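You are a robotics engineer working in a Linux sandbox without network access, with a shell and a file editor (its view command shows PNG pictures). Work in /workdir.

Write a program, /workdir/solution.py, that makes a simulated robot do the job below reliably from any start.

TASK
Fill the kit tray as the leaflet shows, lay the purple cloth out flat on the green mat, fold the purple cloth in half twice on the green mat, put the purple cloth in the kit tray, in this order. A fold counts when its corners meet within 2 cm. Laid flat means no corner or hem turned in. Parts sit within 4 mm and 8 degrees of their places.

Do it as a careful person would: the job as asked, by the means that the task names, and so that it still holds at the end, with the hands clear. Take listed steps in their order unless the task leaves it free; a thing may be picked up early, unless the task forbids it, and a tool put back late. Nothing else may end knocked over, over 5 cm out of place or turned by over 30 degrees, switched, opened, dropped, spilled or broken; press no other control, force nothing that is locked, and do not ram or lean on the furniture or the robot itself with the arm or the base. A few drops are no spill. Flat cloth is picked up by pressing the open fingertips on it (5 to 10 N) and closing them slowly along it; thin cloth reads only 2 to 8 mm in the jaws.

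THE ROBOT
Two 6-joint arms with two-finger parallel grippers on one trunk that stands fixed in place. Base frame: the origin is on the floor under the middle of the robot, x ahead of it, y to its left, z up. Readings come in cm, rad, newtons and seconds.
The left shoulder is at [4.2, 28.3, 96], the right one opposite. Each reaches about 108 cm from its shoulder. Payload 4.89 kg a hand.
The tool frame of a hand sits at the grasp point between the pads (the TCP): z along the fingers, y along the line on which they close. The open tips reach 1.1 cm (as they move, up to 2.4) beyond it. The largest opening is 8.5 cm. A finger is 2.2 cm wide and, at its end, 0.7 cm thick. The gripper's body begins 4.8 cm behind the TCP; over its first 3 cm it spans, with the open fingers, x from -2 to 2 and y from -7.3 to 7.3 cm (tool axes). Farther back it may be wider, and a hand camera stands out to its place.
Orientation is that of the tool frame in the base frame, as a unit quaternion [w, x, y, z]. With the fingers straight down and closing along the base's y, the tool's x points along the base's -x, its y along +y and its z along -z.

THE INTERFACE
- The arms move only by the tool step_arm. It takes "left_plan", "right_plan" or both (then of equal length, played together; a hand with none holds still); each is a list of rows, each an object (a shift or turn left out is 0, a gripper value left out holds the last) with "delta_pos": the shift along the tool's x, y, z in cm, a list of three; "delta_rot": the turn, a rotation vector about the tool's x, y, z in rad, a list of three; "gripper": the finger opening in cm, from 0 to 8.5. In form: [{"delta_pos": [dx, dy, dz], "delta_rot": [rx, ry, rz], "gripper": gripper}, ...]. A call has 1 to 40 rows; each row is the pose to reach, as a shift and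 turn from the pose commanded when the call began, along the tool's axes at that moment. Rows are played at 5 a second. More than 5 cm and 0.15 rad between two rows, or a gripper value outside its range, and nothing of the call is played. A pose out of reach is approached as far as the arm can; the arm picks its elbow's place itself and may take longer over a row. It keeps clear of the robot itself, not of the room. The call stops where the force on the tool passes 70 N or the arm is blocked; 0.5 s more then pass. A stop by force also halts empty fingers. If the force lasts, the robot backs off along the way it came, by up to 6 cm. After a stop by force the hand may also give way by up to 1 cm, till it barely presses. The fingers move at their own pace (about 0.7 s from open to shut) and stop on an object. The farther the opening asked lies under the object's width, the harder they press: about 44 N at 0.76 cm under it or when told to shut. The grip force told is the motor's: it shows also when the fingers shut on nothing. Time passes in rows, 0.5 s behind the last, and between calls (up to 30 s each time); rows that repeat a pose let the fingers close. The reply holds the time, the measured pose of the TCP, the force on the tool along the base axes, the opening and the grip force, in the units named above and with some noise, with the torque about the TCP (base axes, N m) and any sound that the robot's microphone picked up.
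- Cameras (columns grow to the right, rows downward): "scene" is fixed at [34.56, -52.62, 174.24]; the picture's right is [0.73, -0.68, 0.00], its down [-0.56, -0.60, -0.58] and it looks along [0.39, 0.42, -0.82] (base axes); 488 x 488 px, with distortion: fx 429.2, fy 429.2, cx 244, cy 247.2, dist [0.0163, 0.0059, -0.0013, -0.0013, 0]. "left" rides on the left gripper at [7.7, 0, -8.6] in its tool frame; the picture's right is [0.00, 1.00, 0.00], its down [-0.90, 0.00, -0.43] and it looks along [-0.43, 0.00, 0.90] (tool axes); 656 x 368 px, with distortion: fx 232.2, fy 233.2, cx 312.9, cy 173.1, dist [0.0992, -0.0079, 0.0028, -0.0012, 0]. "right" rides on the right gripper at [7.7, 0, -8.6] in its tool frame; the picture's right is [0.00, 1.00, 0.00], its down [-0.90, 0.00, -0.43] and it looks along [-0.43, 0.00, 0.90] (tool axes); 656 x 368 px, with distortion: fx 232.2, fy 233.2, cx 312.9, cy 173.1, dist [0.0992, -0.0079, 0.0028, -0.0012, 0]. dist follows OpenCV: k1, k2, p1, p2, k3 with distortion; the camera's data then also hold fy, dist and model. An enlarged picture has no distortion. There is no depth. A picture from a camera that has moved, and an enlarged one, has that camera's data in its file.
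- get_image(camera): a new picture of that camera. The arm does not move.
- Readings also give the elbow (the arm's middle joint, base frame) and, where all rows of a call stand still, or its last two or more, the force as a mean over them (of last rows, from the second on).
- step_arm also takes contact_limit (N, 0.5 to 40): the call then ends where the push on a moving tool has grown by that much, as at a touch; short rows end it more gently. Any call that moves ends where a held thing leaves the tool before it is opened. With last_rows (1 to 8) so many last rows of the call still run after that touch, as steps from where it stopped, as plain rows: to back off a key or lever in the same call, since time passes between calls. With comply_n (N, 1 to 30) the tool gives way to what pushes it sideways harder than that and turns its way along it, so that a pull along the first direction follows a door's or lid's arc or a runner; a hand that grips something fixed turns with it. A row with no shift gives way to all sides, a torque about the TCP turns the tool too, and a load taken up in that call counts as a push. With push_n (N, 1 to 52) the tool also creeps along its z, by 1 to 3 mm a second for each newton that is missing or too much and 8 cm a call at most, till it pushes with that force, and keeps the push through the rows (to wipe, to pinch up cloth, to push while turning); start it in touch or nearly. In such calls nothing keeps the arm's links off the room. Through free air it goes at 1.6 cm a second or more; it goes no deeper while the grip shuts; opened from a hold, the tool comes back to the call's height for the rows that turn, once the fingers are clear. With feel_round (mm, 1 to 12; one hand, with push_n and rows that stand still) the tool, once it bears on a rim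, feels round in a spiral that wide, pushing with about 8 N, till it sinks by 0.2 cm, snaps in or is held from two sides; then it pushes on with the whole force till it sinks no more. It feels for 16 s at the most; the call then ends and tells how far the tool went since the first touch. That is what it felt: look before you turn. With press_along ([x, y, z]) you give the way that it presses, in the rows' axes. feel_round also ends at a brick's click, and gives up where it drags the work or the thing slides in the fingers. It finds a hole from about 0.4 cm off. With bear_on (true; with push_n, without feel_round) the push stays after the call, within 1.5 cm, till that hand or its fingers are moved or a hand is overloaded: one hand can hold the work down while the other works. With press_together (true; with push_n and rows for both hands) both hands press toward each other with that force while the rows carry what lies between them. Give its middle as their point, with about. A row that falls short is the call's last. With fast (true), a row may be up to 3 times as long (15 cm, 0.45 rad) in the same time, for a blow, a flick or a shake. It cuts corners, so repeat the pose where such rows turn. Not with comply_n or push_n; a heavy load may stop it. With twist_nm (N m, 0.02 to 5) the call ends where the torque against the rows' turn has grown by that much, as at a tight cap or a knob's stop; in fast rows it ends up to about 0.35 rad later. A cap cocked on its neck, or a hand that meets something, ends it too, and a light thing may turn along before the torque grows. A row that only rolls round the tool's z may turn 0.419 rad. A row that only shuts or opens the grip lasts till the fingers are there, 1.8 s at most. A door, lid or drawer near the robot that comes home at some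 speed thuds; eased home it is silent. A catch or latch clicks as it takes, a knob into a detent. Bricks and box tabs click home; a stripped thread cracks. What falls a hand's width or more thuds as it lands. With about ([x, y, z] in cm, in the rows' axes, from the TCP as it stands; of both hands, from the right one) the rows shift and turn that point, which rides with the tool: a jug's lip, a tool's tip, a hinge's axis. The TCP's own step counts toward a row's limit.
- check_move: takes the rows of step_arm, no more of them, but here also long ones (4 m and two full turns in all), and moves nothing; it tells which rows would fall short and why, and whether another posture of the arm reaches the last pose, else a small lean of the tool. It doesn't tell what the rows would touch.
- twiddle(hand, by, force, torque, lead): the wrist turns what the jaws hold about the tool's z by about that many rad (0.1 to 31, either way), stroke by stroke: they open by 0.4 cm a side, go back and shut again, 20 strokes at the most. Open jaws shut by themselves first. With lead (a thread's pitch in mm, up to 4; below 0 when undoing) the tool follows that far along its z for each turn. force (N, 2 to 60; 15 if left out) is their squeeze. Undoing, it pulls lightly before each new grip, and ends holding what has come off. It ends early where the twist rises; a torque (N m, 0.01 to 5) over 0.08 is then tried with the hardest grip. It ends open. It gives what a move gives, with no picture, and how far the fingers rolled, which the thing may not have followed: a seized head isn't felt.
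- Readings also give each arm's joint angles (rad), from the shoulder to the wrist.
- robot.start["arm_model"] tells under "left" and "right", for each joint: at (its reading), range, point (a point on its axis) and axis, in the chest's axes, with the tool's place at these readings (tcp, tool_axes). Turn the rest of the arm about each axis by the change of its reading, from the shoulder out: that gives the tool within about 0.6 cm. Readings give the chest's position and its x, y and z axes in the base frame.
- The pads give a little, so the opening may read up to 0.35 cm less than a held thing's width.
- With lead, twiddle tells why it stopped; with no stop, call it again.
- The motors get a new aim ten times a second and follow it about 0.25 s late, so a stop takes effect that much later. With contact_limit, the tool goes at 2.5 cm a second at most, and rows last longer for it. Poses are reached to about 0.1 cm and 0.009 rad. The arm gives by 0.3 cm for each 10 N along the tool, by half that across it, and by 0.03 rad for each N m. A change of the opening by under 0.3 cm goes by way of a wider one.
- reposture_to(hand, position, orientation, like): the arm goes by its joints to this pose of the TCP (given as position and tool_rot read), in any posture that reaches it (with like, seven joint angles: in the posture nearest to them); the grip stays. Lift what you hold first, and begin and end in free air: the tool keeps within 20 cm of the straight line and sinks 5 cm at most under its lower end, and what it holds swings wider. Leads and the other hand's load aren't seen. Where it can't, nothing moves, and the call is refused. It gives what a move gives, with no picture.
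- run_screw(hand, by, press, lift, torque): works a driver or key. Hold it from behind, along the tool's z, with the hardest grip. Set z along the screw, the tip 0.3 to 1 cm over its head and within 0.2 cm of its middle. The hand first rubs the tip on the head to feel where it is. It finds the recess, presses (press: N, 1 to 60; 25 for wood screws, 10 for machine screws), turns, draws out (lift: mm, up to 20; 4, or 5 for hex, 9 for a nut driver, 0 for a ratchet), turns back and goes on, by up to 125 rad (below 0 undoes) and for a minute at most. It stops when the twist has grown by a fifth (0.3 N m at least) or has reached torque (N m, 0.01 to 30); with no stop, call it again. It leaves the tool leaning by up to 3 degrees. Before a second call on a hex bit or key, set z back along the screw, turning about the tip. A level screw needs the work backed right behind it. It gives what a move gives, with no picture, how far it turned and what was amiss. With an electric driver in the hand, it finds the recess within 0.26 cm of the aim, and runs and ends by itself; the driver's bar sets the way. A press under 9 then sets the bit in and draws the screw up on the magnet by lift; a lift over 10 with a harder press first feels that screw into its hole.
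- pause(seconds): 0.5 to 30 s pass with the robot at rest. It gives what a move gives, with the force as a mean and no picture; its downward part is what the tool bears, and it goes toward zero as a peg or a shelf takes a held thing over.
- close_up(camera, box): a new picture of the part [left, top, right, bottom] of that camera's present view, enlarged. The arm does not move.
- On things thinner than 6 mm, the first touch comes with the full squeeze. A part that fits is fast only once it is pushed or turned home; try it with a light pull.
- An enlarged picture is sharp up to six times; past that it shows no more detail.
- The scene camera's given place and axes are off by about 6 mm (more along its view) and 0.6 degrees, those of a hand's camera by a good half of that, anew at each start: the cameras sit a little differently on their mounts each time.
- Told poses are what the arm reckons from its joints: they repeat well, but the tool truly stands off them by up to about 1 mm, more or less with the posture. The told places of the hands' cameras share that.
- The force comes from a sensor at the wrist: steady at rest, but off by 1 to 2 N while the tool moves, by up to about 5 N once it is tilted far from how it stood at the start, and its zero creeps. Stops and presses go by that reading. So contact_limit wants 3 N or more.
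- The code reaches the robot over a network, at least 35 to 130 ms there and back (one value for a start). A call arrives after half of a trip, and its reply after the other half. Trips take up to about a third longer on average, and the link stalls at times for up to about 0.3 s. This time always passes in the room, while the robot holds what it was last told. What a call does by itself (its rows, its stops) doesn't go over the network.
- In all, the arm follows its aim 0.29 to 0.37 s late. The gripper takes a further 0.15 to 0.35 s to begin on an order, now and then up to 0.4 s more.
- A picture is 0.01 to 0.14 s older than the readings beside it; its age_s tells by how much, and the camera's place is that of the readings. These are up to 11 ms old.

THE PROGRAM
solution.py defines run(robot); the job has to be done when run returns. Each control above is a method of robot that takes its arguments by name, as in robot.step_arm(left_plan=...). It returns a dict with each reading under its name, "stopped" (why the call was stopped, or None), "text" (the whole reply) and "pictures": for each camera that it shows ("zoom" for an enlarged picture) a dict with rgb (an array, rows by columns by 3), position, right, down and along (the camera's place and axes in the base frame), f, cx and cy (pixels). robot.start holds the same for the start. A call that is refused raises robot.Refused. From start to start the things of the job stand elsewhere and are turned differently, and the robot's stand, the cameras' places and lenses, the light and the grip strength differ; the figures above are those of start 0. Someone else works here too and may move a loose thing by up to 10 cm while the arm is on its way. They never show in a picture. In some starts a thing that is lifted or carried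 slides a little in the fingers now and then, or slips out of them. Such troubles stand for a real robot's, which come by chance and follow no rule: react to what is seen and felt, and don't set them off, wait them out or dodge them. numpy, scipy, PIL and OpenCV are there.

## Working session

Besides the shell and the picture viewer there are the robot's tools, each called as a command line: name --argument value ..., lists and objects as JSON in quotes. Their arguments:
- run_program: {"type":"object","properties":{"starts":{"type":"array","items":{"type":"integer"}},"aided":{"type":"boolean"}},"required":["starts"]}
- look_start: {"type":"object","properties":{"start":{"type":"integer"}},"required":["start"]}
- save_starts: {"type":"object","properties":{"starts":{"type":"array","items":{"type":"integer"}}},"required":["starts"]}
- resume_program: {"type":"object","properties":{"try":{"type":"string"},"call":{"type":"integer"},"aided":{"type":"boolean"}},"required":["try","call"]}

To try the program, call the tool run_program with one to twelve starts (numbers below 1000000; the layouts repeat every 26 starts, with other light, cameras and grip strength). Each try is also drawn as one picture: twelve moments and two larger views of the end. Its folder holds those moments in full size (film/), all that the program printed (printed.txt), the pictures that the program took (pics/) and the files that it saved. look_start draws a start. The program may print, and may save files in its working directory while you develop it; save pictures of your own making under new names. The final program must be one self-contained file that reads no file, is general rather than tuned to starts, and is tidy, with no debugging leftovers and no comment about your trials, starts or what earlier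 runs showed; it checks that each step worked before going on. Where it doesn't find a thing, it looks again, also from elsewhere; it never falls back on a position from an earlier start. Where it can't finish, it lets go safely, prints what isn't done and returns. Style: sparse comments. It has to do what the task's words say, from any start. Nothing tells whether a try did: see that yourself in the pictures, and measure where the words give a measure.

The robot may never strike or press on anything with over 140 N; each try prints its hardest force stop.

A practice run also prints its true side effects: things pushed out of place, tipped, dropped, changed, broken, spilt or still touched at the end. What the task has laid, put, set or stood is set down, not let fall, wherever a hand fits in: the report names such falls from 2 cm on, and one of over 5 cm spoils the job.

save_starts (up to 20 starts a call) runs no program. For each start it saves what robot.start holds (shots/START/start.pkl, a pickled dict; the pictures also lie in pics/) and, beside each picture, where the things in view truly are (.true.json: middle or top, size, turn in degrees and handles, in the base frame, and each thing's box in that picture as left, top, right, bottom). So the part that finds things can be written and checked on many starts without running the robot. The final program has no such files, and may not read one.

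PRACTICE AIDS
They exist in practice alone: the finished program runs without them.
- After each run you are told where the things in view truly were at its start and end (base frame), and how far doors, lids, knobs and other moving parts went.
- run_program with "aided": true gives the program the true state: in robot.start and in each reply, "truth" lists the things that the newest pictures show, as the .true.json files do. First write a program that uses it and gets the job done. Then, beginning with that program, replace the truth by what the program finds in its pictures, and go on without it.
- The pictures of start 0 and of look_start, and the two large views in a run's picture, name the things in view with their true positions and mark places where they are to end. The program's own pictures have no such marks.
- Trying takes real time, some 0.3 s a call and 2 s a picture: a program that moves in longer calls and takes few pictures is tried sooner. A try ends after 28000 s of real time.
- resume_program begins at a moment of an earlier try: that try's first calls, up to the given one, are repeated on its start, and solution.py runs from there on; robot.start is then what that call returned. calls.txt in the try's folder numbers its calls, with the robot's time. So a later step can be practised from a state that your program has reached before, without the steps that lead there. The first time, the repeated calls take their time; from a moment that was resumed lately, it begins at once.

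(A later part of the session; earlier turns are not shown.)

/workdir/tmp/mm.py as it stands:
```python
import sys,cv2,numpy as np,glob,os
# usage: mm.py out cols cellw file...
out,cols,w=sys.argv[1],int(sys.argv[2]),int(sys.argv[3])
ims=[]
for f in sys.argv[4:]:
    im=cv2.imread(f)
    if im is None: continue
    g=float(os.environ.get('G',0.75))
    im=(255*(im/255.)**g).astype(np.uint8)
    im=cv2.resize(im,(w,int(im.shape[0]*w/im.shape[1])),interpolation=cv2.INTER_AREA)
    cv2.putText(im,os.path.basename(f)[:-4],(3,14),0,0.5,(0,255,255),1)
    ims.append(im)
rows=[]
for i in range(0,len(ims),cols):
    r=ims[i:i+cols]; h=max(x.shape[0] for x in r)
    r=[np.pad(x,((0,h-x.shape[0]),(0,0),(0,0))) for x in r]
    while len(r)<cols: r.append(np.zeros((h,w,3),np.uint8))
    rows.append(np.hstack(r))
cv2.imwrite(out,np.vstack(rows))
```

```bash
cd /workdir && cat src/see.py src/find.py
```

```text
MAT_SIZE = np.array([36.0, 36.0, 0.2])
TABLE_RGB = np.array([122.0, 100.0, 70.0])


def smooth(rgb, sigma=1.0):
    return cv2.GaussianBlur(rgb.astype(np.float32), (0, 0), sigma)


def tints(rgb):
    """Red and blue against green, as logarithms, and green itself."""
    r, g, b = np.moveaxis(np.asarray(rgb, float) + 4, -1, 0)
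    return np.log(r / g), np.log(b / g), g


def is_mat(rgb):
    red, blue, _ = tints(rgb)
    return (red < -0.22) & (blue < -0.08) & (blue > -0.55)


def is_table(rgb):
    red, blue, _ = tints(rgb)
    return (red > 0.04) & (red < 0.42) & (blue < -0.17) & (blue > -0.62)


def white_balance(rgb):
    """Gains that give the table, the commonest warm colour straight below, its usual colour."""
    height, width = rgb.shape[:2]
    image = smooth(rgb[:height // 2], 2)
    red, blue, _ = tints(image)
    below = [tint[height // 4:, width // 6:-width // 6].ravel() for tint in (red, blue)]
    counts, reds, blues = np.histogram2d(*below, 60, [[-0.1, 0.6], [-0.8, 0.0]], weights=np.clip(below[0] - below[1] - 0.2, 0, 0.3))
    i, j = np.unravel_index(smooth(counts, 2).argmax(), counts.shape)
    table = np.hypot(red - reds[i], blue - blues[j]) < 0.1
    return TABLE_RGB / np.median(image[table], 0) if table.sum() > 500 else np.ones(3)


def sample(image, pixels):
    pixels = np.clip(pixels, -9, 9999).astype(np.float32)
    return cv2.remap(image, pixels[..., 0], pixels[..., 1], cv2.INTER_LINEAR, borderValue=(np.nan,) * 3)


def colours_at(camera, points):
    """The colours at points, and whether each is in view past the open fingers."""
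    colours, local = sample(camera.image, camera.project(points)), (points - camera.position) @ camera.axes
    across, down = np.abs(local[..., 0]) / np.maximum(local[..., 2], 1e-3), local[..., 1] / np.maximum(local[..., 2], 1e-3)
    free = (down < 0.14) | ((across < 0.3) & (down < 0.6)) | (across > 0.3 + 1.75 * down)
    return np.nan_to_num(colours), free & np.isfinite(colours).all(-1) & (across < 1.5)


class Place:
    """Where a thing is: the middle of its foot and its axes, or for a level thing its yaw."""

    def __init__(self, foot, axes=0.0):
        self.foot, self.axes = np.array(foot, float), axes if np.ndim(axes) else turn(axes * UP)
        self.yaw, self.upright = angle_of(self.axes[:, 0]), self.axes[2, 2] > 0.7

    def __call__(self, points):
        return self.foot + np.asarray(points, float) @ self.axes.T

    def local(self, points):
        return (np.asarray(points, float) - self.foot) @ self.axes

    def changed(self, shift, twist=(0, 0, 0)):
        return Place(self.foot + shift, turn(twist) @ self.axes)


def box_corners(size):
    return np.array([[x, y, z] for z in (0, 1) for x, y in ((-0.5, -0.5), (0.5, -0.5), (0.5, 0.5), (-0.5, 0.5))]) * size


def box_edges(size, spacing=0.5):
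    """For an eye in the box's frame: points of its silhouette, their tangents and ways out."""
    def edges(eye):
        corners, lines = box_corners(size), []
        facing = [np.cross(corners[k] - corners[k - 1 & 3], UP) @ (eye - corners[k]) > 0 for k in range(4)]
        for k in range(4):
            first, last = corners[[k - 1 & 3, k]] + size[2] * UP * (not facing[k])
            count = int(np.linalg.norm(last - first) / spacing)
            lines.append(np.column_stack([np.linspace(first, last, count + 2)[1:-1], np.tile(unit(last - first), (count, 1))]))
        return np.vstack(lines)
    return edges


def find_edges(camera, place, edges, span, slope, sides=None):
    """Local points, picture normals and the pixels at which their edges are seen within span (cm)."""
    lines = edges(place.local(camera.position))
    points = place(lines[:, :3])
    pixels = camera.project(points)
    along = camera.project(place(lines[:, :3] + 0.05 * lines[:, 3:])) - pixels
    normals = along[:, ::-1] * [-1, 1] / np.maximum(np.linalg.norm(along, axis=1, keepdims=True), 1e-9)
    reach = max(2.0, span * camera.matrix[0, 0] / np.linalg.norm(place.foot - camera.position))
    steps = np.arange(-reach - 4, reach + 4.01, 0.5)
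    profiles = sample(camera.image, pixels[:, None] + steps[:, None] * normals[:, None])
    seen = np.isfinite(profiles).all((1, 2)) & ((points - camera.position) @ camera.axes[:, 2] > 3)
    strength = slope(gaussian_filter1d(np.nan_to_num(profiles), 1.6, axis=1, order=1))
    rows, best = np.arange(len(pixels)), strength[:, 8:-8].argmax(1) + 8
    before, peak, after = (strength[rows, best + k] for k in (-1, 0, 1))
    offsets = steps[best] + 0.25 * (before - after) / np.minimum(before - 2 * peak + after, -1e-6)
    seen &= (peak > 1.0) & (peak >= before) & (peak >= after)
    if sides is not None:
        seen &= sides(np.nan_to_num(profiles[rows, best - 7]), np.nan_to_num(profiles[rows, best + 7]))
    return SimpleNamespace(points=lines[seen, :3], normals=normals[seen], pixels=(pixels + offsets[:, None] * normals)[seen], strength=peak[seen], tried=len(lines))


def misses(camera, place, found):
    return ((camera.project(place(found.points)) - found.pixels) * found.normals).sum(1)


def fit_place(cameras, place, edges, slope, loose=(2, 2, 0, 0, 0, 0.2), spans=(1.2, 0.5, 0.2), sides=None):
    """The place whose edges fit the pictures best; support tells the share of edges that were found there."""
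    start, loose = place, np.array(loose, float)
    change = np.zeros(6)
    for span in spans:
        found = [find_edges(camera, place, edges, span, slope, sides) for camera in cameras]
        scales = [np.linalg.norm(place.foot - camera.position) / camera.matrix[0, 0] for camera in cameras]

        def errors(values):
            moved = start.changed(*(values * loose).reshape(2, 3))
            return np.concatenate([scale * misses(camera, moved, seen) for camera, seen, scale in zip(cameras, found, scales)] + [0.02 * values])

        change = least_squares(errors, change, loss="cauchy", f_scale=0.15 * span).x
        place = start.changed(*(change * loose).reshape(2, 3))
    place.support = (np.abs(errors(change)[:-6]) < max(0.08, 0.7 * max(scales))).sum() / sum(seen.tried for seen in found)
    return place


def calibrate(views, mat):
    """The mat's place and each hand camera's error on its mount, from the mat's edges in views of (hand, camera)."""
    loose = np.array([5, 5, 5, 0.2] + ([0.35] * 3 + [0.007] * 3) * 2)
    edges, values = box_edges(MAT_SIZE, 0.7), np.zeros(16)

    def unpack(values):
        scaled = values * loose
        return mat.changed(scaled[:3], scaled[3] * UP), {"left": scaled[4:10], "right": scaled[10:]}

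    def errors(values):
        place, fixes = unpack(values)
        return np.concatenate([misses(camera.fixed(fixes[hand]), place, seen) for (hand, camera), seen in zip(views, found)] + [0.5 * values])

    for span, scale in ((2.2, 3.0), (1.0, 1.0), (0.4, 0.5)):
        place, fixes = unpack(values)
        found = [find_edges(camera.fixed(fixes[hand]), place, edges, span, lambda slope: slope @ [1, -0.8, 0], lambda inner, outer: is_mat(inner) & is_table(outer))
                 for hand, camera in views]
        values = least_squares(errors, values, loss="soft_l1", f_scale=scale).x
    place, fixes = unpack(values)
    place.error, place.count = np.median(np.abs(errors(values))), sum(len(seen.points) for seen in found)
    return place, fixes


class Map:
    """A level grid over the table, and pictures as seen on it from above."""

    def __init__(self, low, high, step=0.5):
        self.step = step
        self.points = np.stack(np.meshgrid(*[np.arange(first, last, step) for first, last in zip(low, high)], indexing="ij"), -1)

    def seen(self, camera, z):
        return colours_at(camera, np.concatenate([self.points, np.full(self.points.shape[:2] + (1,), z)], -1))

    def rectangle(self, camera, size, level, evidence):
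        """The likeliest place of a box, from evidence between -1 and 1 for each colour, with a score up to 1."""
        image, free = self.seen(camera, level + 0.65 * size[2])
        votes, half = (free * evidence(image)).astype(np.float32), np.ceil(np.linalg.norm(size[:2]) / 2 + 3)
        span = np.arange(-half, half + 0.01, self.step)
        grid, best = np.stack(np.meshgrid(span, span, indexing="ij"), -1), None
        for yaw in np.arange(0, np.pi, 0.06):
            beyond = (np.abs(grid @ turn(yaw * UP)[:2, :2]) - size[:2] / 2).max(-1)
            inner, ring = beyond < 0, (beyond > 0.5) & (beyond < 2.5)
            scores = cv2.filter2D(votes, -1, (0.6 * inner / inner.sum() - 0.4 * ring / ring.sum()).astype(np.float32), borderType=cv2.BORDER_CONSTANT)
            cell = np.unravel_index(scores.argmax(), scores.shape)
            if best is None or scores[cell] > best.score:
                best = Place(at(self.points[cell], level), yaw)
                best.score = scores[cell]
        return best


def guess_mat(camera):
    """The mat's rough place; its known size tells how far below the camera it lies."""
    mask = cv2.morphologyEx(is_mat(camera.image).astype(np.uint8), cv2.MORPH_OPEN, np.ones((3, 3), np.uint8))
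    contours = cv2.findContours(mask, cv2.RETR_EXTERNAL, cv2.CHAIN_APPROX_NONE)[0]
    if mask.sum() < 2000:
        return None
    corners = camera.on_level(max(contours, key=cv2.contourArea)[:, 0], camera.position[2] - 50)
    middle, sides, _ = cv2.minAreaRect(corners[:, :2].astype(np.float32))
    middle = camera.position + (at(middle, camera.position[2] - 50) - camera.position) * MAT_SIZE[0] / max(sides)
    mat = Map(middle[:2] - 32, middle[:2] + 32).rectangle(camera, MAT_SIZE, middle[2], lambda rgb: 1.0 * is_mat(rgb) - is_table(rgb))
    return Place(mat.foot, wrap(mat.yaw, np.pi / 2)) if mat.score > 0.5 else None


def table_edge(camera, mat):
    """How far ahead the table begins."""
    strip = Map(mat.foot[:2] - [45, 15], mat.foot[:2] + [-MAT_SIZE[0] / 2, 15], 0.25)
    image, free = strip.seen(camera, mat.foot[2])
    floor = (free & ~is_table(image) & ~is_mat(image)).mean(1) > 0.6
    floor = np.convolve(floor, np.ones(8), "full")[:len(floor)] == 8
    return strip.points[np.flatnonzero(floor)[-1] + 1, 0, 0] if floor[:-1].any() and not floor[-1] else mat.foot[0] - MAT_SIZE[0] / 2


def survey(body):
    """Find the mat and the table's edge, and learn each hand camera's colour cast and its error on its mount."""
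    mat = None
    for x, y in ((66, 22), (72, 8), (66, 36)):
        body.move({hand: [((x, y - 50 * (hand == "right"), 120), down_pose(0, 0.1), 8.5)] for hand in HANDS}, speed=24)
        views = []
        for hand in HANDS:
            camera = body.picture(hand)
            gains = white_balance(camera.rgb)
            body.gains[hand], camera.image = body.gains[hand] * gains, (camera.image * gains).astype(np.float32)
            views.append((hand, camera))
        mat = guess_mat(views[0][1]) or guess_mat(views[1][1])
        if mat is not None:
            break
    if mat is None:
        raise Stuck("the green mat was not found")
    body.go("right", REST["right"], down_pose(), speed=24)
    for hand in HANDS:
        for x, y, z, yaw, lean in ((-12, 2, 36, 0, 0.1), (-8, 0, 24, 1.4, 0), (-8, 0, 24, -1.4, 0), (-4, 0, 20, 0, 0.55), (-16, 0, 18, -0.4, -0.3), (-6, 0, 26, -2.3, 0.2)):
            body.go(hand, mat.foot + [x, OUTWARD[hand] * y, z], down_pose(OUTWARD[hand] * yaw, lean), speed=24)
            views.append((hand, body.picture(hand)))
        body.go(hand, REST[hand], down_pose(), speed=24)
    mat, body.fixes = calibrate(views, mat)
    if mat.count < 300 or mat.error > 1.0:
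        raise Stuck("the mat's edges were not made out")
    return mat, table_edge(views[0][1].fixed(body.fixes["left"]), mat)


TRAY_SIZE, BLOCK_SIZE = np.array([21.6, 28.0, 3.4]), np.array([20.7, 5.4, 4.2])
SLOT, DIVIDER, COMPARTMENT, FLOOR, WALL, HOLE_DEPTH = 10.88, 7.86, -3.02, 0.3, 0.22, 2.5
PARTS = {
    "blue": SimpleNamespace(radius=1.5, body=6.0, band=2.0, top=(0.7, 9.7), hole=-7.6, tint=lambda red, blue: np.minimum(np.minimum(5 * (blue - red) - 0.4, 10 * blue + 0.6), -12 * red)),
    "green": SimpleNamespace(radius=1.5, body=6.0, band=2.0, top=(1.05, 8.3), hole=-2.2, tint=lambda red, blue: np.minimum(-5 * red - 0.25, -7 * blue - 2.8)),
    "yellow": SimpleNamespace(radius=1.2, body=5.8, band=5.2, top=(1.3, 7.2), hole=3.0, tint=lambda red, blue: np.minimum(-5 * blue - 3.5, 3.5 - 10 * np.abs(red - 0.25))),
    "red": SimpleNamespace(radius=1.2, body=4.5, band=4.0, top=(1.2, 7.9), hole=7.82, tint=lambda red, blue: 5 * red - 2.75),
}
TITLES = {"tray": "kit tray", "block": "foam block", "blue": "blue spray bottle", "green": "green refill bottle", "yellow": "yellow swab tube", "red": "red lens brush"}
SIZES = {"tray": TRAY_SIZE, "block": BLOCK_SIZE, **{name: np.array([2 * part.radius, 2 * part.radius, part.top[1]]) for name, part in PARTS.items()}}


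def arc(radius, z, middle, half, x=0.0):
    angles = middle + np.linspace(-half, half, int(12 * half) + 2)
    cos, sin = np.cos(angles), np.sin(angles)
    return np.column_stack([x + radius * cos, radius * sin, z + 0 * cos, -sin, cos, 0 * cos])


def part_edges(name, up_to):
    """The outline of a part's foot, flanks and lid, up to a height."""
    part = PARTS[name]

    def edges(eye):
        toward, half = angle_of(eye), np.arccos(min(part.radius / np.linalg.norm(eye[:2]), 0.95))
        lines = [arc(part.radius, 0.03, toward + np.pi * (eye[2] < 0), 0.9 * half)]
        for side in (1, -1):
            lines.append([[*(part.radius * heading(toward + side * half))[:2], z, 0, 0, side] for z in np.arange(0.3, part.body - 0.2, 0.25)])
        if name != "red":
            lines.append(arc(part.top[0] - 0.02, part.top[1] - 0.02, toward + np.pi * (eye[2] > part.top[1]), 1.5))
        lines = np.vstack(lines)
        return lines[lines[:, 2] <= up_to]
    return edges


def block_edges(holes=PARTS, outer=True):
    def edges(eye):
        rings = [arc(PARTS[name].radius + 0.07, BLOCK_SIZE[2], 0, 3.05, PARTS[name].hole) for name in holes]
        return np.vstack(rings + [box_edges(BLOCK_SIZE)(eye)] * outer)
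    return edges


def rim_lines(eye):
    """The middle lines of the tops of the tray's walls and of its divider."""
    half_x, half_y, _ = (TRAY_SIZE - WALL) / 2
    return np.array([[x, y, TRAY_SIZE[2], 1, 0, 0] for x in np.arange(-10, 10.1, 0.5) for y in (-half_y, DIVIDER, half_y)]
                    + [[x, y, TRAY_SIZE[2], 0, 1, 0] for y in np.arange(-13, 13.1, 0.5) for x in (-half_x, half_x)])


def any_step(slope):
    return np.linalg.norm(slope, axis=-1)


def brighter_out(slope):
    return 2 * slope[..., 0]


def bright_line(slope):
    return -1.5 * np.gradient(slope[..., 1], axis=1)


def is_dark(rgb):
    red, blue, green = tints(rgb)
    return (np.abs(red) < 0.22) & (blue > -0.21) & (blue < 0.25) & (green < 0.72 * TABLE_RGB[1])


def is_white(rgb):
    red, blue, green = tints(rgb)
    return (np.abs(red) < 0.14) & (blue > -0.24) & (blue < 0.15) & (green > 0.66 * TABLE_RGB[1])


def colour_of(name, rgb):
    return np.clip(PARTS[name].tint(*tints(rgb)[:2]), 0, 1)


def spot_part(area, camera, name, level, tray, axes):
    """The likeliest place of a part along one of the axes: its colour where it belongs, none beside it, its lid on top."""
    part, radius = PARTS[name], PARTS[name].radius
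    image, free = area.seen(camera, level + 1.0)
    near = cv2.dilate((free & (colour_of(name, image) > 0.5)).astype(np.uint8), np.ones((int(5 / area.step),) * 2, np.uint8)) > 0
    if tray is not None:
        near &= np.abs((np.abs((area.points - tray.foot[:2]) @ tray.axes[:2, :2]) - TRAY_SIZE[:2] / 2).max(-1)) > 0.8
    cells, best = np.flatnonzero(near)[:20000], None
    if not len(cells):
        return None
    own = [(radius, 0, z) for z in np.linspace(0.7, part.band, 3)]
    own += [(*(1.25 * heading(angle))[:2], 6.35) for angle in (-1.0, -0.3, 0.3, 1.0)] if part.band < 3 else [(0.8 * radius, side * 0.6 * radius, part.band / 2) for side in (1, -1)]
    marks = np.array(own + [(radius + 0.4, 0, -0.7), (0, radius + 0.8, 1.5), (0, -radius - 0.8, 1.5), (0, 0, part.top[1] - 0.4)])
    for axis in axes:
        feet = np.column_stack([area.points.reshape(-1, 2)[cells], np.full(len(cells), level + radius * (1 - axis[2]))])
        across = np.cross(axis, camera.position - feet)
        across /= np.linalg.norm(across, axis=1, keepdims=True)
        colours, free = colours_at(camera, feet[:, None] + marks[:, :1] * np.cross(across, axis)[:, None] + marks[:, 1:2] * across[:, None] + marks[:, 2:] * axis)
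        colour, lid, scores = free * colour_of(name, colours), colours[:, -1], np.zeros(near.shape, np.float32)
        scores.flat[cells] = 0.75 * (colour[:, :-4].mean(1) - colour[:, -4:].mean(1)) + 0.25 * (free[:, -1] & (is_dark(lid) | (is_white(lid) & (name != "red"))))
        rank = cv2.GaussianBlur(scores, (0, 0), 0.25 / area.step).flat[cells]
        if best is None or rank.max() > best.rank:
            best = Place(feet[rank.argmax()], turn(np.pi / 2 * np.cross(UP, axis)))
            best.rank, best.score = rank.max(), scores.flat[cells[rank.argmax()]]
    return best


def spot(camera, name, level, low, high, tray=None, fallen=False):
    """Rough places that a thing may have within a part of the table, the likeliest first."""
    if name == "tray":
        places = [Map(low, high).rectangle(camera, TRAY_SIZE, level, lambda rgb: np.where(is_table(rgb) | is_mat(rgb), -1.0, 0.6 + 0.4 * is_white(rgb)))]
    elif name == "block":
        places = [Map(low, high).rectangle(camera, BLOCK_SIZE, level, lambda rgb: 2.0 * is_dark(rgb) - 1)]
    else:
        ways = [[UP]] + [[heading(angle) for angle in np.arange(0, 6.2, 0.2)]] * fallen
        places = [spot_part(Map(low, high, 0.25), camera, name, level, tray, axes) for axes in ways]
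    return sorted((place for place in places if place is not None and place.score > 0.6), key=lambda place: -place.score)


def overlap(tray, mat):
    """How far the tray reaches over the mat's right edge."""
    return tray(box_corners(TRAY_SIZE))[:4, 1].max() - (mat.foot[1] - MAT_SIZE[1] / 2)


def resting(tray, mat):
    """The tray as it rests on the table, and on the mat's edge where it reaches over that."""
    tray = Place(at(tray.foot, mat.foot[2]), tray.yaw)
    half, over = tray(box_corners(TRAY_SIZE))[:, 1].max() - tray.foot[1], overlap(tray, mat)
    slope = MAT_SIZE[2] / max(2 * half - over, half) * (over > 0)
    return tray.changed(slope * half * UP, (slope, 0, 0))


def fit_tray(camera, place, mat, spans=(1.6, 0.7, 0.25)):
    return fit_place([camera], resting(place, mat), rim_lines, bright_line, spans=spans)


def fit_block(cameras, place, holes=PARTS, loose=(1, 1, 0, 0, 0, 0.1), spans=(0.4, 0.15), outer=True):
    return fit_place(cameras, place, block_edges(holes, outer), brighter_out, loose, spans)


def fit_part(camera, place, name, up_to=np.inf, spans=(0.7, 0.3, 0.12)):
    return fit_place([camera], place, part_edges(name, up_to), any_step, (2, 2, 0, 0, 0, 0 if place.upright else 0.3), spans)


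def shows_part(camera, place, name):
    """Whether a part's colour is seen on its upper half at a place."""
    part, toward = PARTS[name], angle_of(place.local(camera.position))
    rings = ((1.3, 6.25), (1.2, 6.5)) if part.band < 3 else ((part.radius, part.band - 0.8), (part.radius, part.band))
    points = np.array([arc(radius, z, toward, 0.8)[:, :3] for radius, z in rings])
    return colour_of(name, np.nan_to_num(sample(camera.image, camera.project(place(points))))).mean() > 0.5


def measure(camera, name, rough, mat):
    """The exact place of a thing on the table, from its rough one."""
    if name == "tray":
        return max((fit_tray(camera, rough.changed([x, 0, 0], half * UP), mat) for x in (0, -2, -4) for half in (0, np.pi)), key=lambda fitted: fitted.support)
    if name == "block":
        place = fit_place([camera], rough, box_edges(BLOCK_SIZE), brighter_out, spans=(1.5, 0.6, 0.2))
        return max((fit_block([camera], place.changed(shift * place.axes[:, 0], half * UP)) for shift in (-0.8, 0, 0.8) for half in (0, np.pi)), key=lambda fitted: fitted.support)
    return fit_part(camera, rough, name)
```

```bash
cd /workdir && ls runs/062_start87/pics/*.png | tr '\n' ' ' | sed 's#runs/062_start87/pics/##g'; grep -n "" runs/062_start87/calls.txt | sed -n 60,90p | cut -c1-200
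```

```text
000_left.png 000_right.png 000_scene.png 002_left.png 003_right.png 007_left.png 009_left.png 012_left.png 014_left.png 017_left.png 019_left.png 023_right.png 026_right.png 029_right.png 031_right.png 034_right.png 036_right.png 040_right.png 042_right.png 045_right.png 048_zoom.png 052_zoom.png 057_zoom.png 066_right.png 069_zoom.png 073_zoom.png 076_right.png 080_zoom.png 084_zoom.png 090_zoom.png 100_zoom.png 102_zoom.png 104_right.png 106_right.png 108_right.png 111_right.png 113_right.png 115_right.png 118_right.png 120_right.png 122_right.png 124_right.png 127_right.png 129_right.png 131_right.png 133_right.png 60:60 107.2 s step_arm
61:61 109.6 s step_arm
62:62 109.7 s get_image
63:63 112.3 s step_arm
64:64 113.5 s step_arm
65:65 113.5 s close_up
66:66 114.5 s step_arm
67:67 118.9 s step_arm
68:68 119.0 s close_up
69:69 121.0 s step_arm
70:70 122.7 s step_arm
71:71 129.7 s step_arm
72:72 132.3 s step_arm
73:73 132.4 s close_up
74:74 133.4 s step_arm
75:75 134.3 s step_arm
76:76 136.7 s step_arm
77:77 138.1 s step_arm
78:78 139.6 s step_arm
79:79 140.5 s step_arm
80:80 145.7 s step_arm
81:81 145.7 s close_up
82:82 147.1 s step_arm
83:83 147.1 s close_up
84:84 148.5 s step_arm
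85:85 148.6 s get_image
86:86 150.6 s step_arm
87:87 150.7 s get_image
88:88 153.3 s step_arm
89:89 153.4 s get_image
90:90 155.2 s step_arm
```

View /workdir/tmp/m.png

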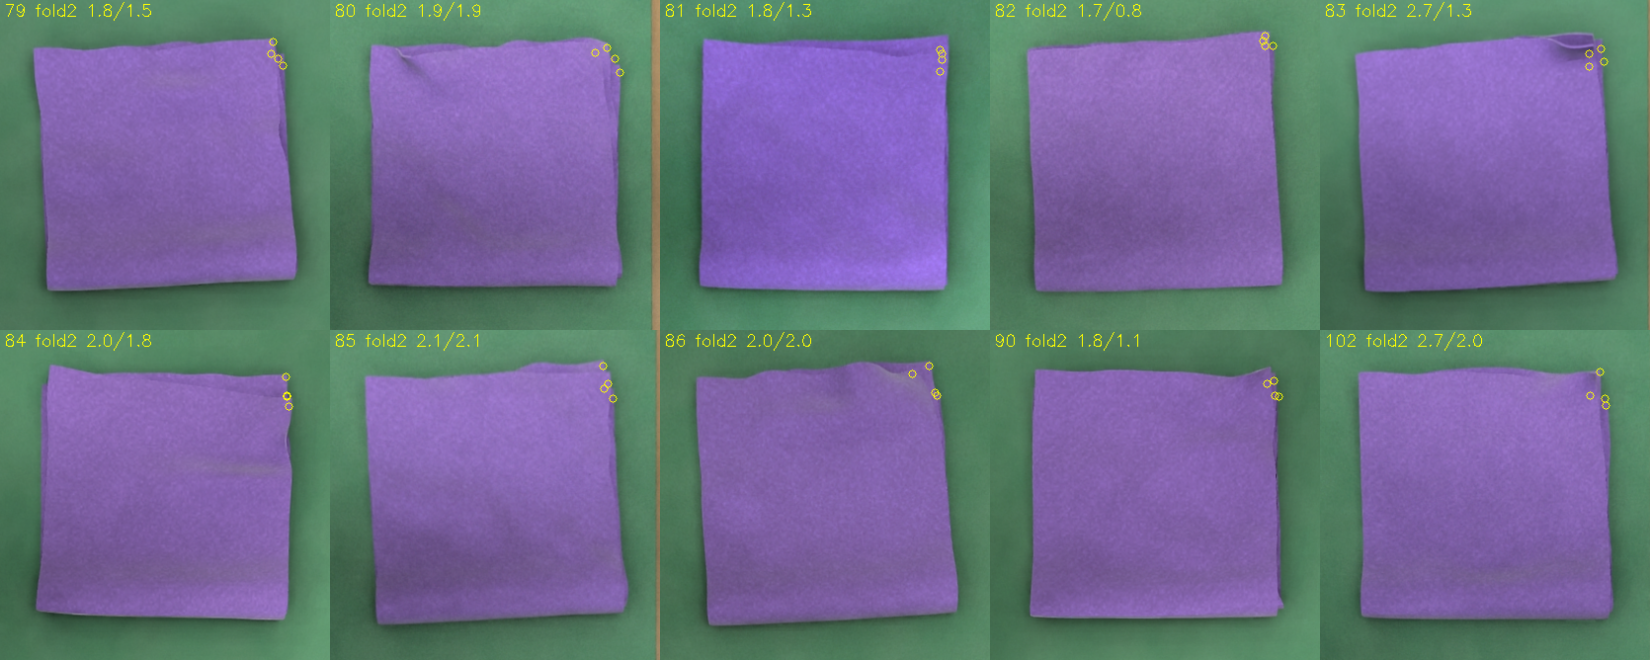

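```bash
cd /workdir && python3 tmp/t36.py 061 062; grep -H "\] top" runs/06[12]_start*/log.txt | cut -c1-130; G=0.7 python3 tmp/mm.py tmp/m.png 2 800 runs/062_start87/pics/090_zoom.png runs/062_start87/pics/100_zoom.png runs/062_start87/pics/102_zoom.png runs/062_start87/pics/106_right.png
```

```text
59 strip far -0.1 -0.1 near  0.8 -0.1 mat (-0.0 -0.0 0.0) (-0.1 -0.2 0.1) ( 0.1  0.1 0.2) ( 0.1  0.2 1.2) | tray ( 0.6  0.4 0.6) ( 0.2 -0.1 0.5) (-0.0  0.3 0.1) (-0.8 -0.5 0.0)
60 strip far  0.0  0.0 near  0.4 -0.8 mat (-0.0 -0.4 0.0) ( 0.1 -0.3 0.2) ( 0.2  0.1 1.1) (-0.1  0.4 1.6) | tray ( 0.5  0.4 1.3) ( 0.4 -0.2 0.8) (-0.1  0.1 0.0) (-0.8 -0.3 0.0)
62 strip far -0.3 -0.3 near  0.8  1.3 mat ( 0.4 -0.2 0.0) ( 0.2 -0.5 0.2) (-0.8  1.0 0.5) ( 0.3 -0.3 0.8) | tray ( 0.8 -0.2 0.6) ( 0.6 -0.3 0.0) (-1.5  1.0 0.2) ( 0.1 -0.4 0.0)
66 strip far -0.9  0.0 near  0.1 -0.2 mat (-0.2 -0.0 0.0) (-0.6 -0.4 0.7) ( 0.7  0.2 0.2) ( 0.2  0.2 0.7) | tray ( 0.2  0.0 1.0) (-0.3 -0.2 0.2) ( 0.5  0.2 0.2) (-0.4 -0.0 0.0)
71 strip far  0.3 -0.7 near  0.5 -0.7 mat (-0.1 -0.5 0.0) ( 0.1 -0.8 0.2) ( 0.3  0.5 1.4) (-0.2  0.9 1.8) | tray ( 0.1  0.2 0.6) ( 0.1 -0.6 0.5) ( 0.3  0.4 0.0) (-0.6 -0.0 0.0)
72 strip far -0.2 -0.3 near  0.9 -0.3 mat ( 0.3  0.2 0.0) ( 0.1 -0.0 0.0) ( 0.1 -0.1 0.2) (-0.6 -0.0 1.4) | tray ( 0.6  0.5 0.6) ( 0.5  0.2 0.6) (-0.2 -0.1 0.6) (-0.9 -0.5 0.0)
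74 strip far  0.3  0.2 near  0.7 -0.3 mat (-0.1 -0.3 0.0) (-0.0  0.0 0.6) ( 0.2  0.2 0.8) (-0.0  0.1 1.2) | tray ( 0.3  0.6 1.7) ( 0.4  0.0 0.1) ( 0.0  0.1 0.0) (-0.7 -0.7 0.0)
76 strip far -0.1 -0.9 near  0.2 -0.5 mat ( 0.0  0.3 0.0) ( 0.1 -0.5 0.1) ( 0.4 -0.5 0.2) (-0.5  0.6 1.6) | tray ( 0.5  0.8 1.0) ( 0.4 -0.2 0.5) ( 0.1 -0.4 0.3) (-0.8 -0.2 0.0)
77 strip far -0.2 -0.4 near  0.6 -0.5 mat ( 0.1 -0.1 0.0) ( 0.1 -0.4 0.2) ( 0.1  0.2 1.5) (-0.3  0.5 2.0) | tray ( 0.3  0.3 0.3) ( 0.3 -0.0 0.1) ( 0.0  0.1 0.0) (-0.7 -0.4 0.0)
79 strip far -0.4 -0.2 near -0.3 -0.3 mat (-0.2 -0.1 0.5) (-0.6 -0.4 0.9) ( 0.8  0.2 0.0) ( 0.1  0.3 1.3) | tray ( 0.2  0.0 0.2) ( 0.1 -0.2 0.1) ( 0.4  0.2 0.0) (-0.7 -0.0 0.0)
81 strip far -0.6  0.1 near  0.0 -0.2 mat ( 0.5  0.1 0.0) (-0.1 -0.0 0.0) ( 0.3 -0.0 1.4) (-0.8  0.1 1.3) | tray ( 0.4 -0.2 0.9) ( 0.5  0.0 0.8) ( 0.5  0.0 0.0) (-1.3  0.1 0.0)
82 strip far  0.7  0.0 near  0.6 -0.1 mat (-0.2 -0.4 0.0) ( 0.4  0.1 0.3) ( 0.1  0.2 1.1) (-0.2  0.1 1.6) | tray ( 0.1  0.3 2.2) ( 0.7 -0.0 0.9) ( 0.0  0.2 0.0) (-0.9 -0.5 0.0)
84 strip far -0.1  0.1 near  0.1 -0.2 mat (-0.1  0.0 0.0) (-0.2  0.0 0.3) ( 1.0  0.1 0.4) (-0.8 -0.1 1.2) | tray ( 0.4  0.3 0.5) ( 0.4  0.3 0.2) ( 0.3 -0.1 0.1) (-1.1 -0.6 0.0)
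85 strip far -0.7  0.0 near -0.3 -0.3 mat (-0.3  0.2 0.0) (-0.9 -0.3 0.6) ( 1.1  0.2 0.1) ( 0.0 -0.0 0.7) | tray ( 0.2 -0.0 1.0) (-0.0 -0.2 0.2) ( 0.6  0.2 0.2) (-0.7 -0.1 0.0)
86 strip far -0.5 -0.1 near  0.0 -0.3 mat (-0.6 -0.4 0.0) (-0.8 -0.5 0.1) ( 1.0 -0.0 0.3) ( 0.5  1.0 0.5) | tray ( 0.0 -0.0 0.9) (-0.0 -0.2 0.8) ( 0.4  0.1 0.3) (-0.4  0.2 0.0)
90 strip far  0.6  0.4 near  0.5 -0.4 mat (-0.4 -0.1 0.2) (-0.5 -0.3 0.0) ( 0.5  0.0 0.5) ( 0.3  0.4 1.5) | tray ( 0.0 -0.0 1.0) ( 0.4  0.7 0.7) ( 0.2 -0.2 0.4) (-0.7 -0.5 0.0)
102 strip far -0.3 -0.3 near  0.6 -0.2 mat (-0.3 -0.3 0.0) (-0.8 -0.4 0.2) ( 1.2  0.0 0.2) (-0.1  0.6 2.4) | tray ( 0.2  0.4 1.2) (-0.3 -0.4 0.4) ( 0.5  0.1 0.4) (-0.3 -0.1 0.0)
runs/061_start59/log.txt:[ 2084|  900] top 1.24 [[27.49, 87.94, -0.1], [27.37, 87.82, -0.36]] [[87.6, -3.7, 74.6], [72.3, -3.4, 87
runs/061_start60/log.txt:[ 1119|  596] top 1.08 [[27.49, 92.62, -0.1], [26.82, 91.95, -0.23]] [[91.7, -7.9, 74.5], [91.7, -8.0, 74
runs/061_start62/log.txt:[ 1408|  733] top 1.24 [[27.71, 88.12, -0.09], [27.27, 87.68, -0.28]] [[72.4, -3.7, 87.2], [87.3, -4.2, 7
runs/061_start66/log.txt:[ 1186|  654] top 1.24 [[27.71, 87.95, -0.23], [27.31, 87.55, -0.19]] [[72.1, -6.8, 87.9], [86.7, -7.2, 7
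runs/061_start71/log.txt:[ 3119| 1277] top 1.28 [[27.44, 87.74, -0.54], [27.22, 87.52, -0.16]] [[71.8, -5.9, 84.6], [87.0, -6.9, 7
runs/061_start72/log.txt:[ 1025|  548] top 1.24 [[27.65, 88.06, -0.06], [27.47, 87.87, -0.11]] [[72.4, -7.2, 86.4], [72.5, -7.3, 8
runs/061_start74/log.txt:[ 1240|  643] top 1.24 [[27.7, 88.14, -0.19], [27.67, 88.11, -0.07]] [[87.7, -6.6, 75.1], [87.6, -6.8, 74
runs/061_start76/log.txt:[ 1109|  682] top 0.96 [[27.67, 92.81, -0.46], [27.59, 92.73, -0.21]] [[92.6, 1.0, 74.6], [92.5, 1.9, 74.
runs/061_start77/log.txt:[ 1005|  541] top 1.04 [[27.61, 92.75, 0.09], [27.4, 92.54, -0.03]] [[92.3, -3.7, 74.5], [76.7, -3.0, 87.
runs/062_start102/log.txt:[ 1422|  668] top 0.96 [[27.74, 92.91, -0.17], [27.32, 92.49, -0.24]] [[92.2, 1.4, 75.0], [76.6, 1.7, 87
runs/062_start79/log.txt:[ 1162|  567] top 1.24 [[27.72, 88.19, -0.16], [27.44, 87.91, 0.01]] [[72.7, -7.2, 87.7], [87.3, -7.8, 75
runs/062_start80/log.txt:[ 1476|  673] top 1.24 [[27.43, 87.84, -0.17], [27.29, 87.7, -0.28]] [[72.4, -3.4, 87.5], [86.9, -3.5, 75
runs/062_start81/log.txt:[ 2825| 1306] top 1.24 [[27.45, 88.01, -0.05], [27.42, 87.99, -0.0]] [[87.9, -7.0, 74.6], [72.5, -6.8, 86
runs/062_start82/log.txt:[ 1449|  633] top 1.24 [[27.35, 87.65, -0.15], [27.8, 88.09, -0.53]] [[88.2, -6.3, 74.7], [87.6, -6.6, 74
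runs/062_start83/log.txt:[ 2536| 1049] top 1.2 [[27.54, 87.91, 0.02], [27.71, 88.07, -0.07]] [[86.7, -3.6, 76.1], [72.7, -2.9, 87.
runs/062_start84/log.txt:[ 1139|  576] top 1.24 [[27.76, 88.03, -0.27], [27.28, 87.55, -0.22]] [[72.2, -6.9, 87.2], [87.5, -7.6, 7
runs/062_start85/log.txt:[ 1029|  537] top 1.2 [[27.6, 88.04, -0.27], [27.4, 87.84, -0.19]] [[72.5, -3.4, 87.7], [87.3, -3.4, 75.6
runs/062_start86/log.txt:[ 1096|  568] top 1.08 [[27.62, 92.79, 0.03], [27.4, 92.56, 0.02]] [[76.9, -6.9, 87.4], [92.0, -7.1, 74.8
runs/062_start90/log.txt:[ 2643| 1220] top 1.04 [[27.83, 93.02, -0.16], [27.36, 92.55, -0.38]] [[76.6, -2.1, 87.5], [92.6, -3.7, 7
```

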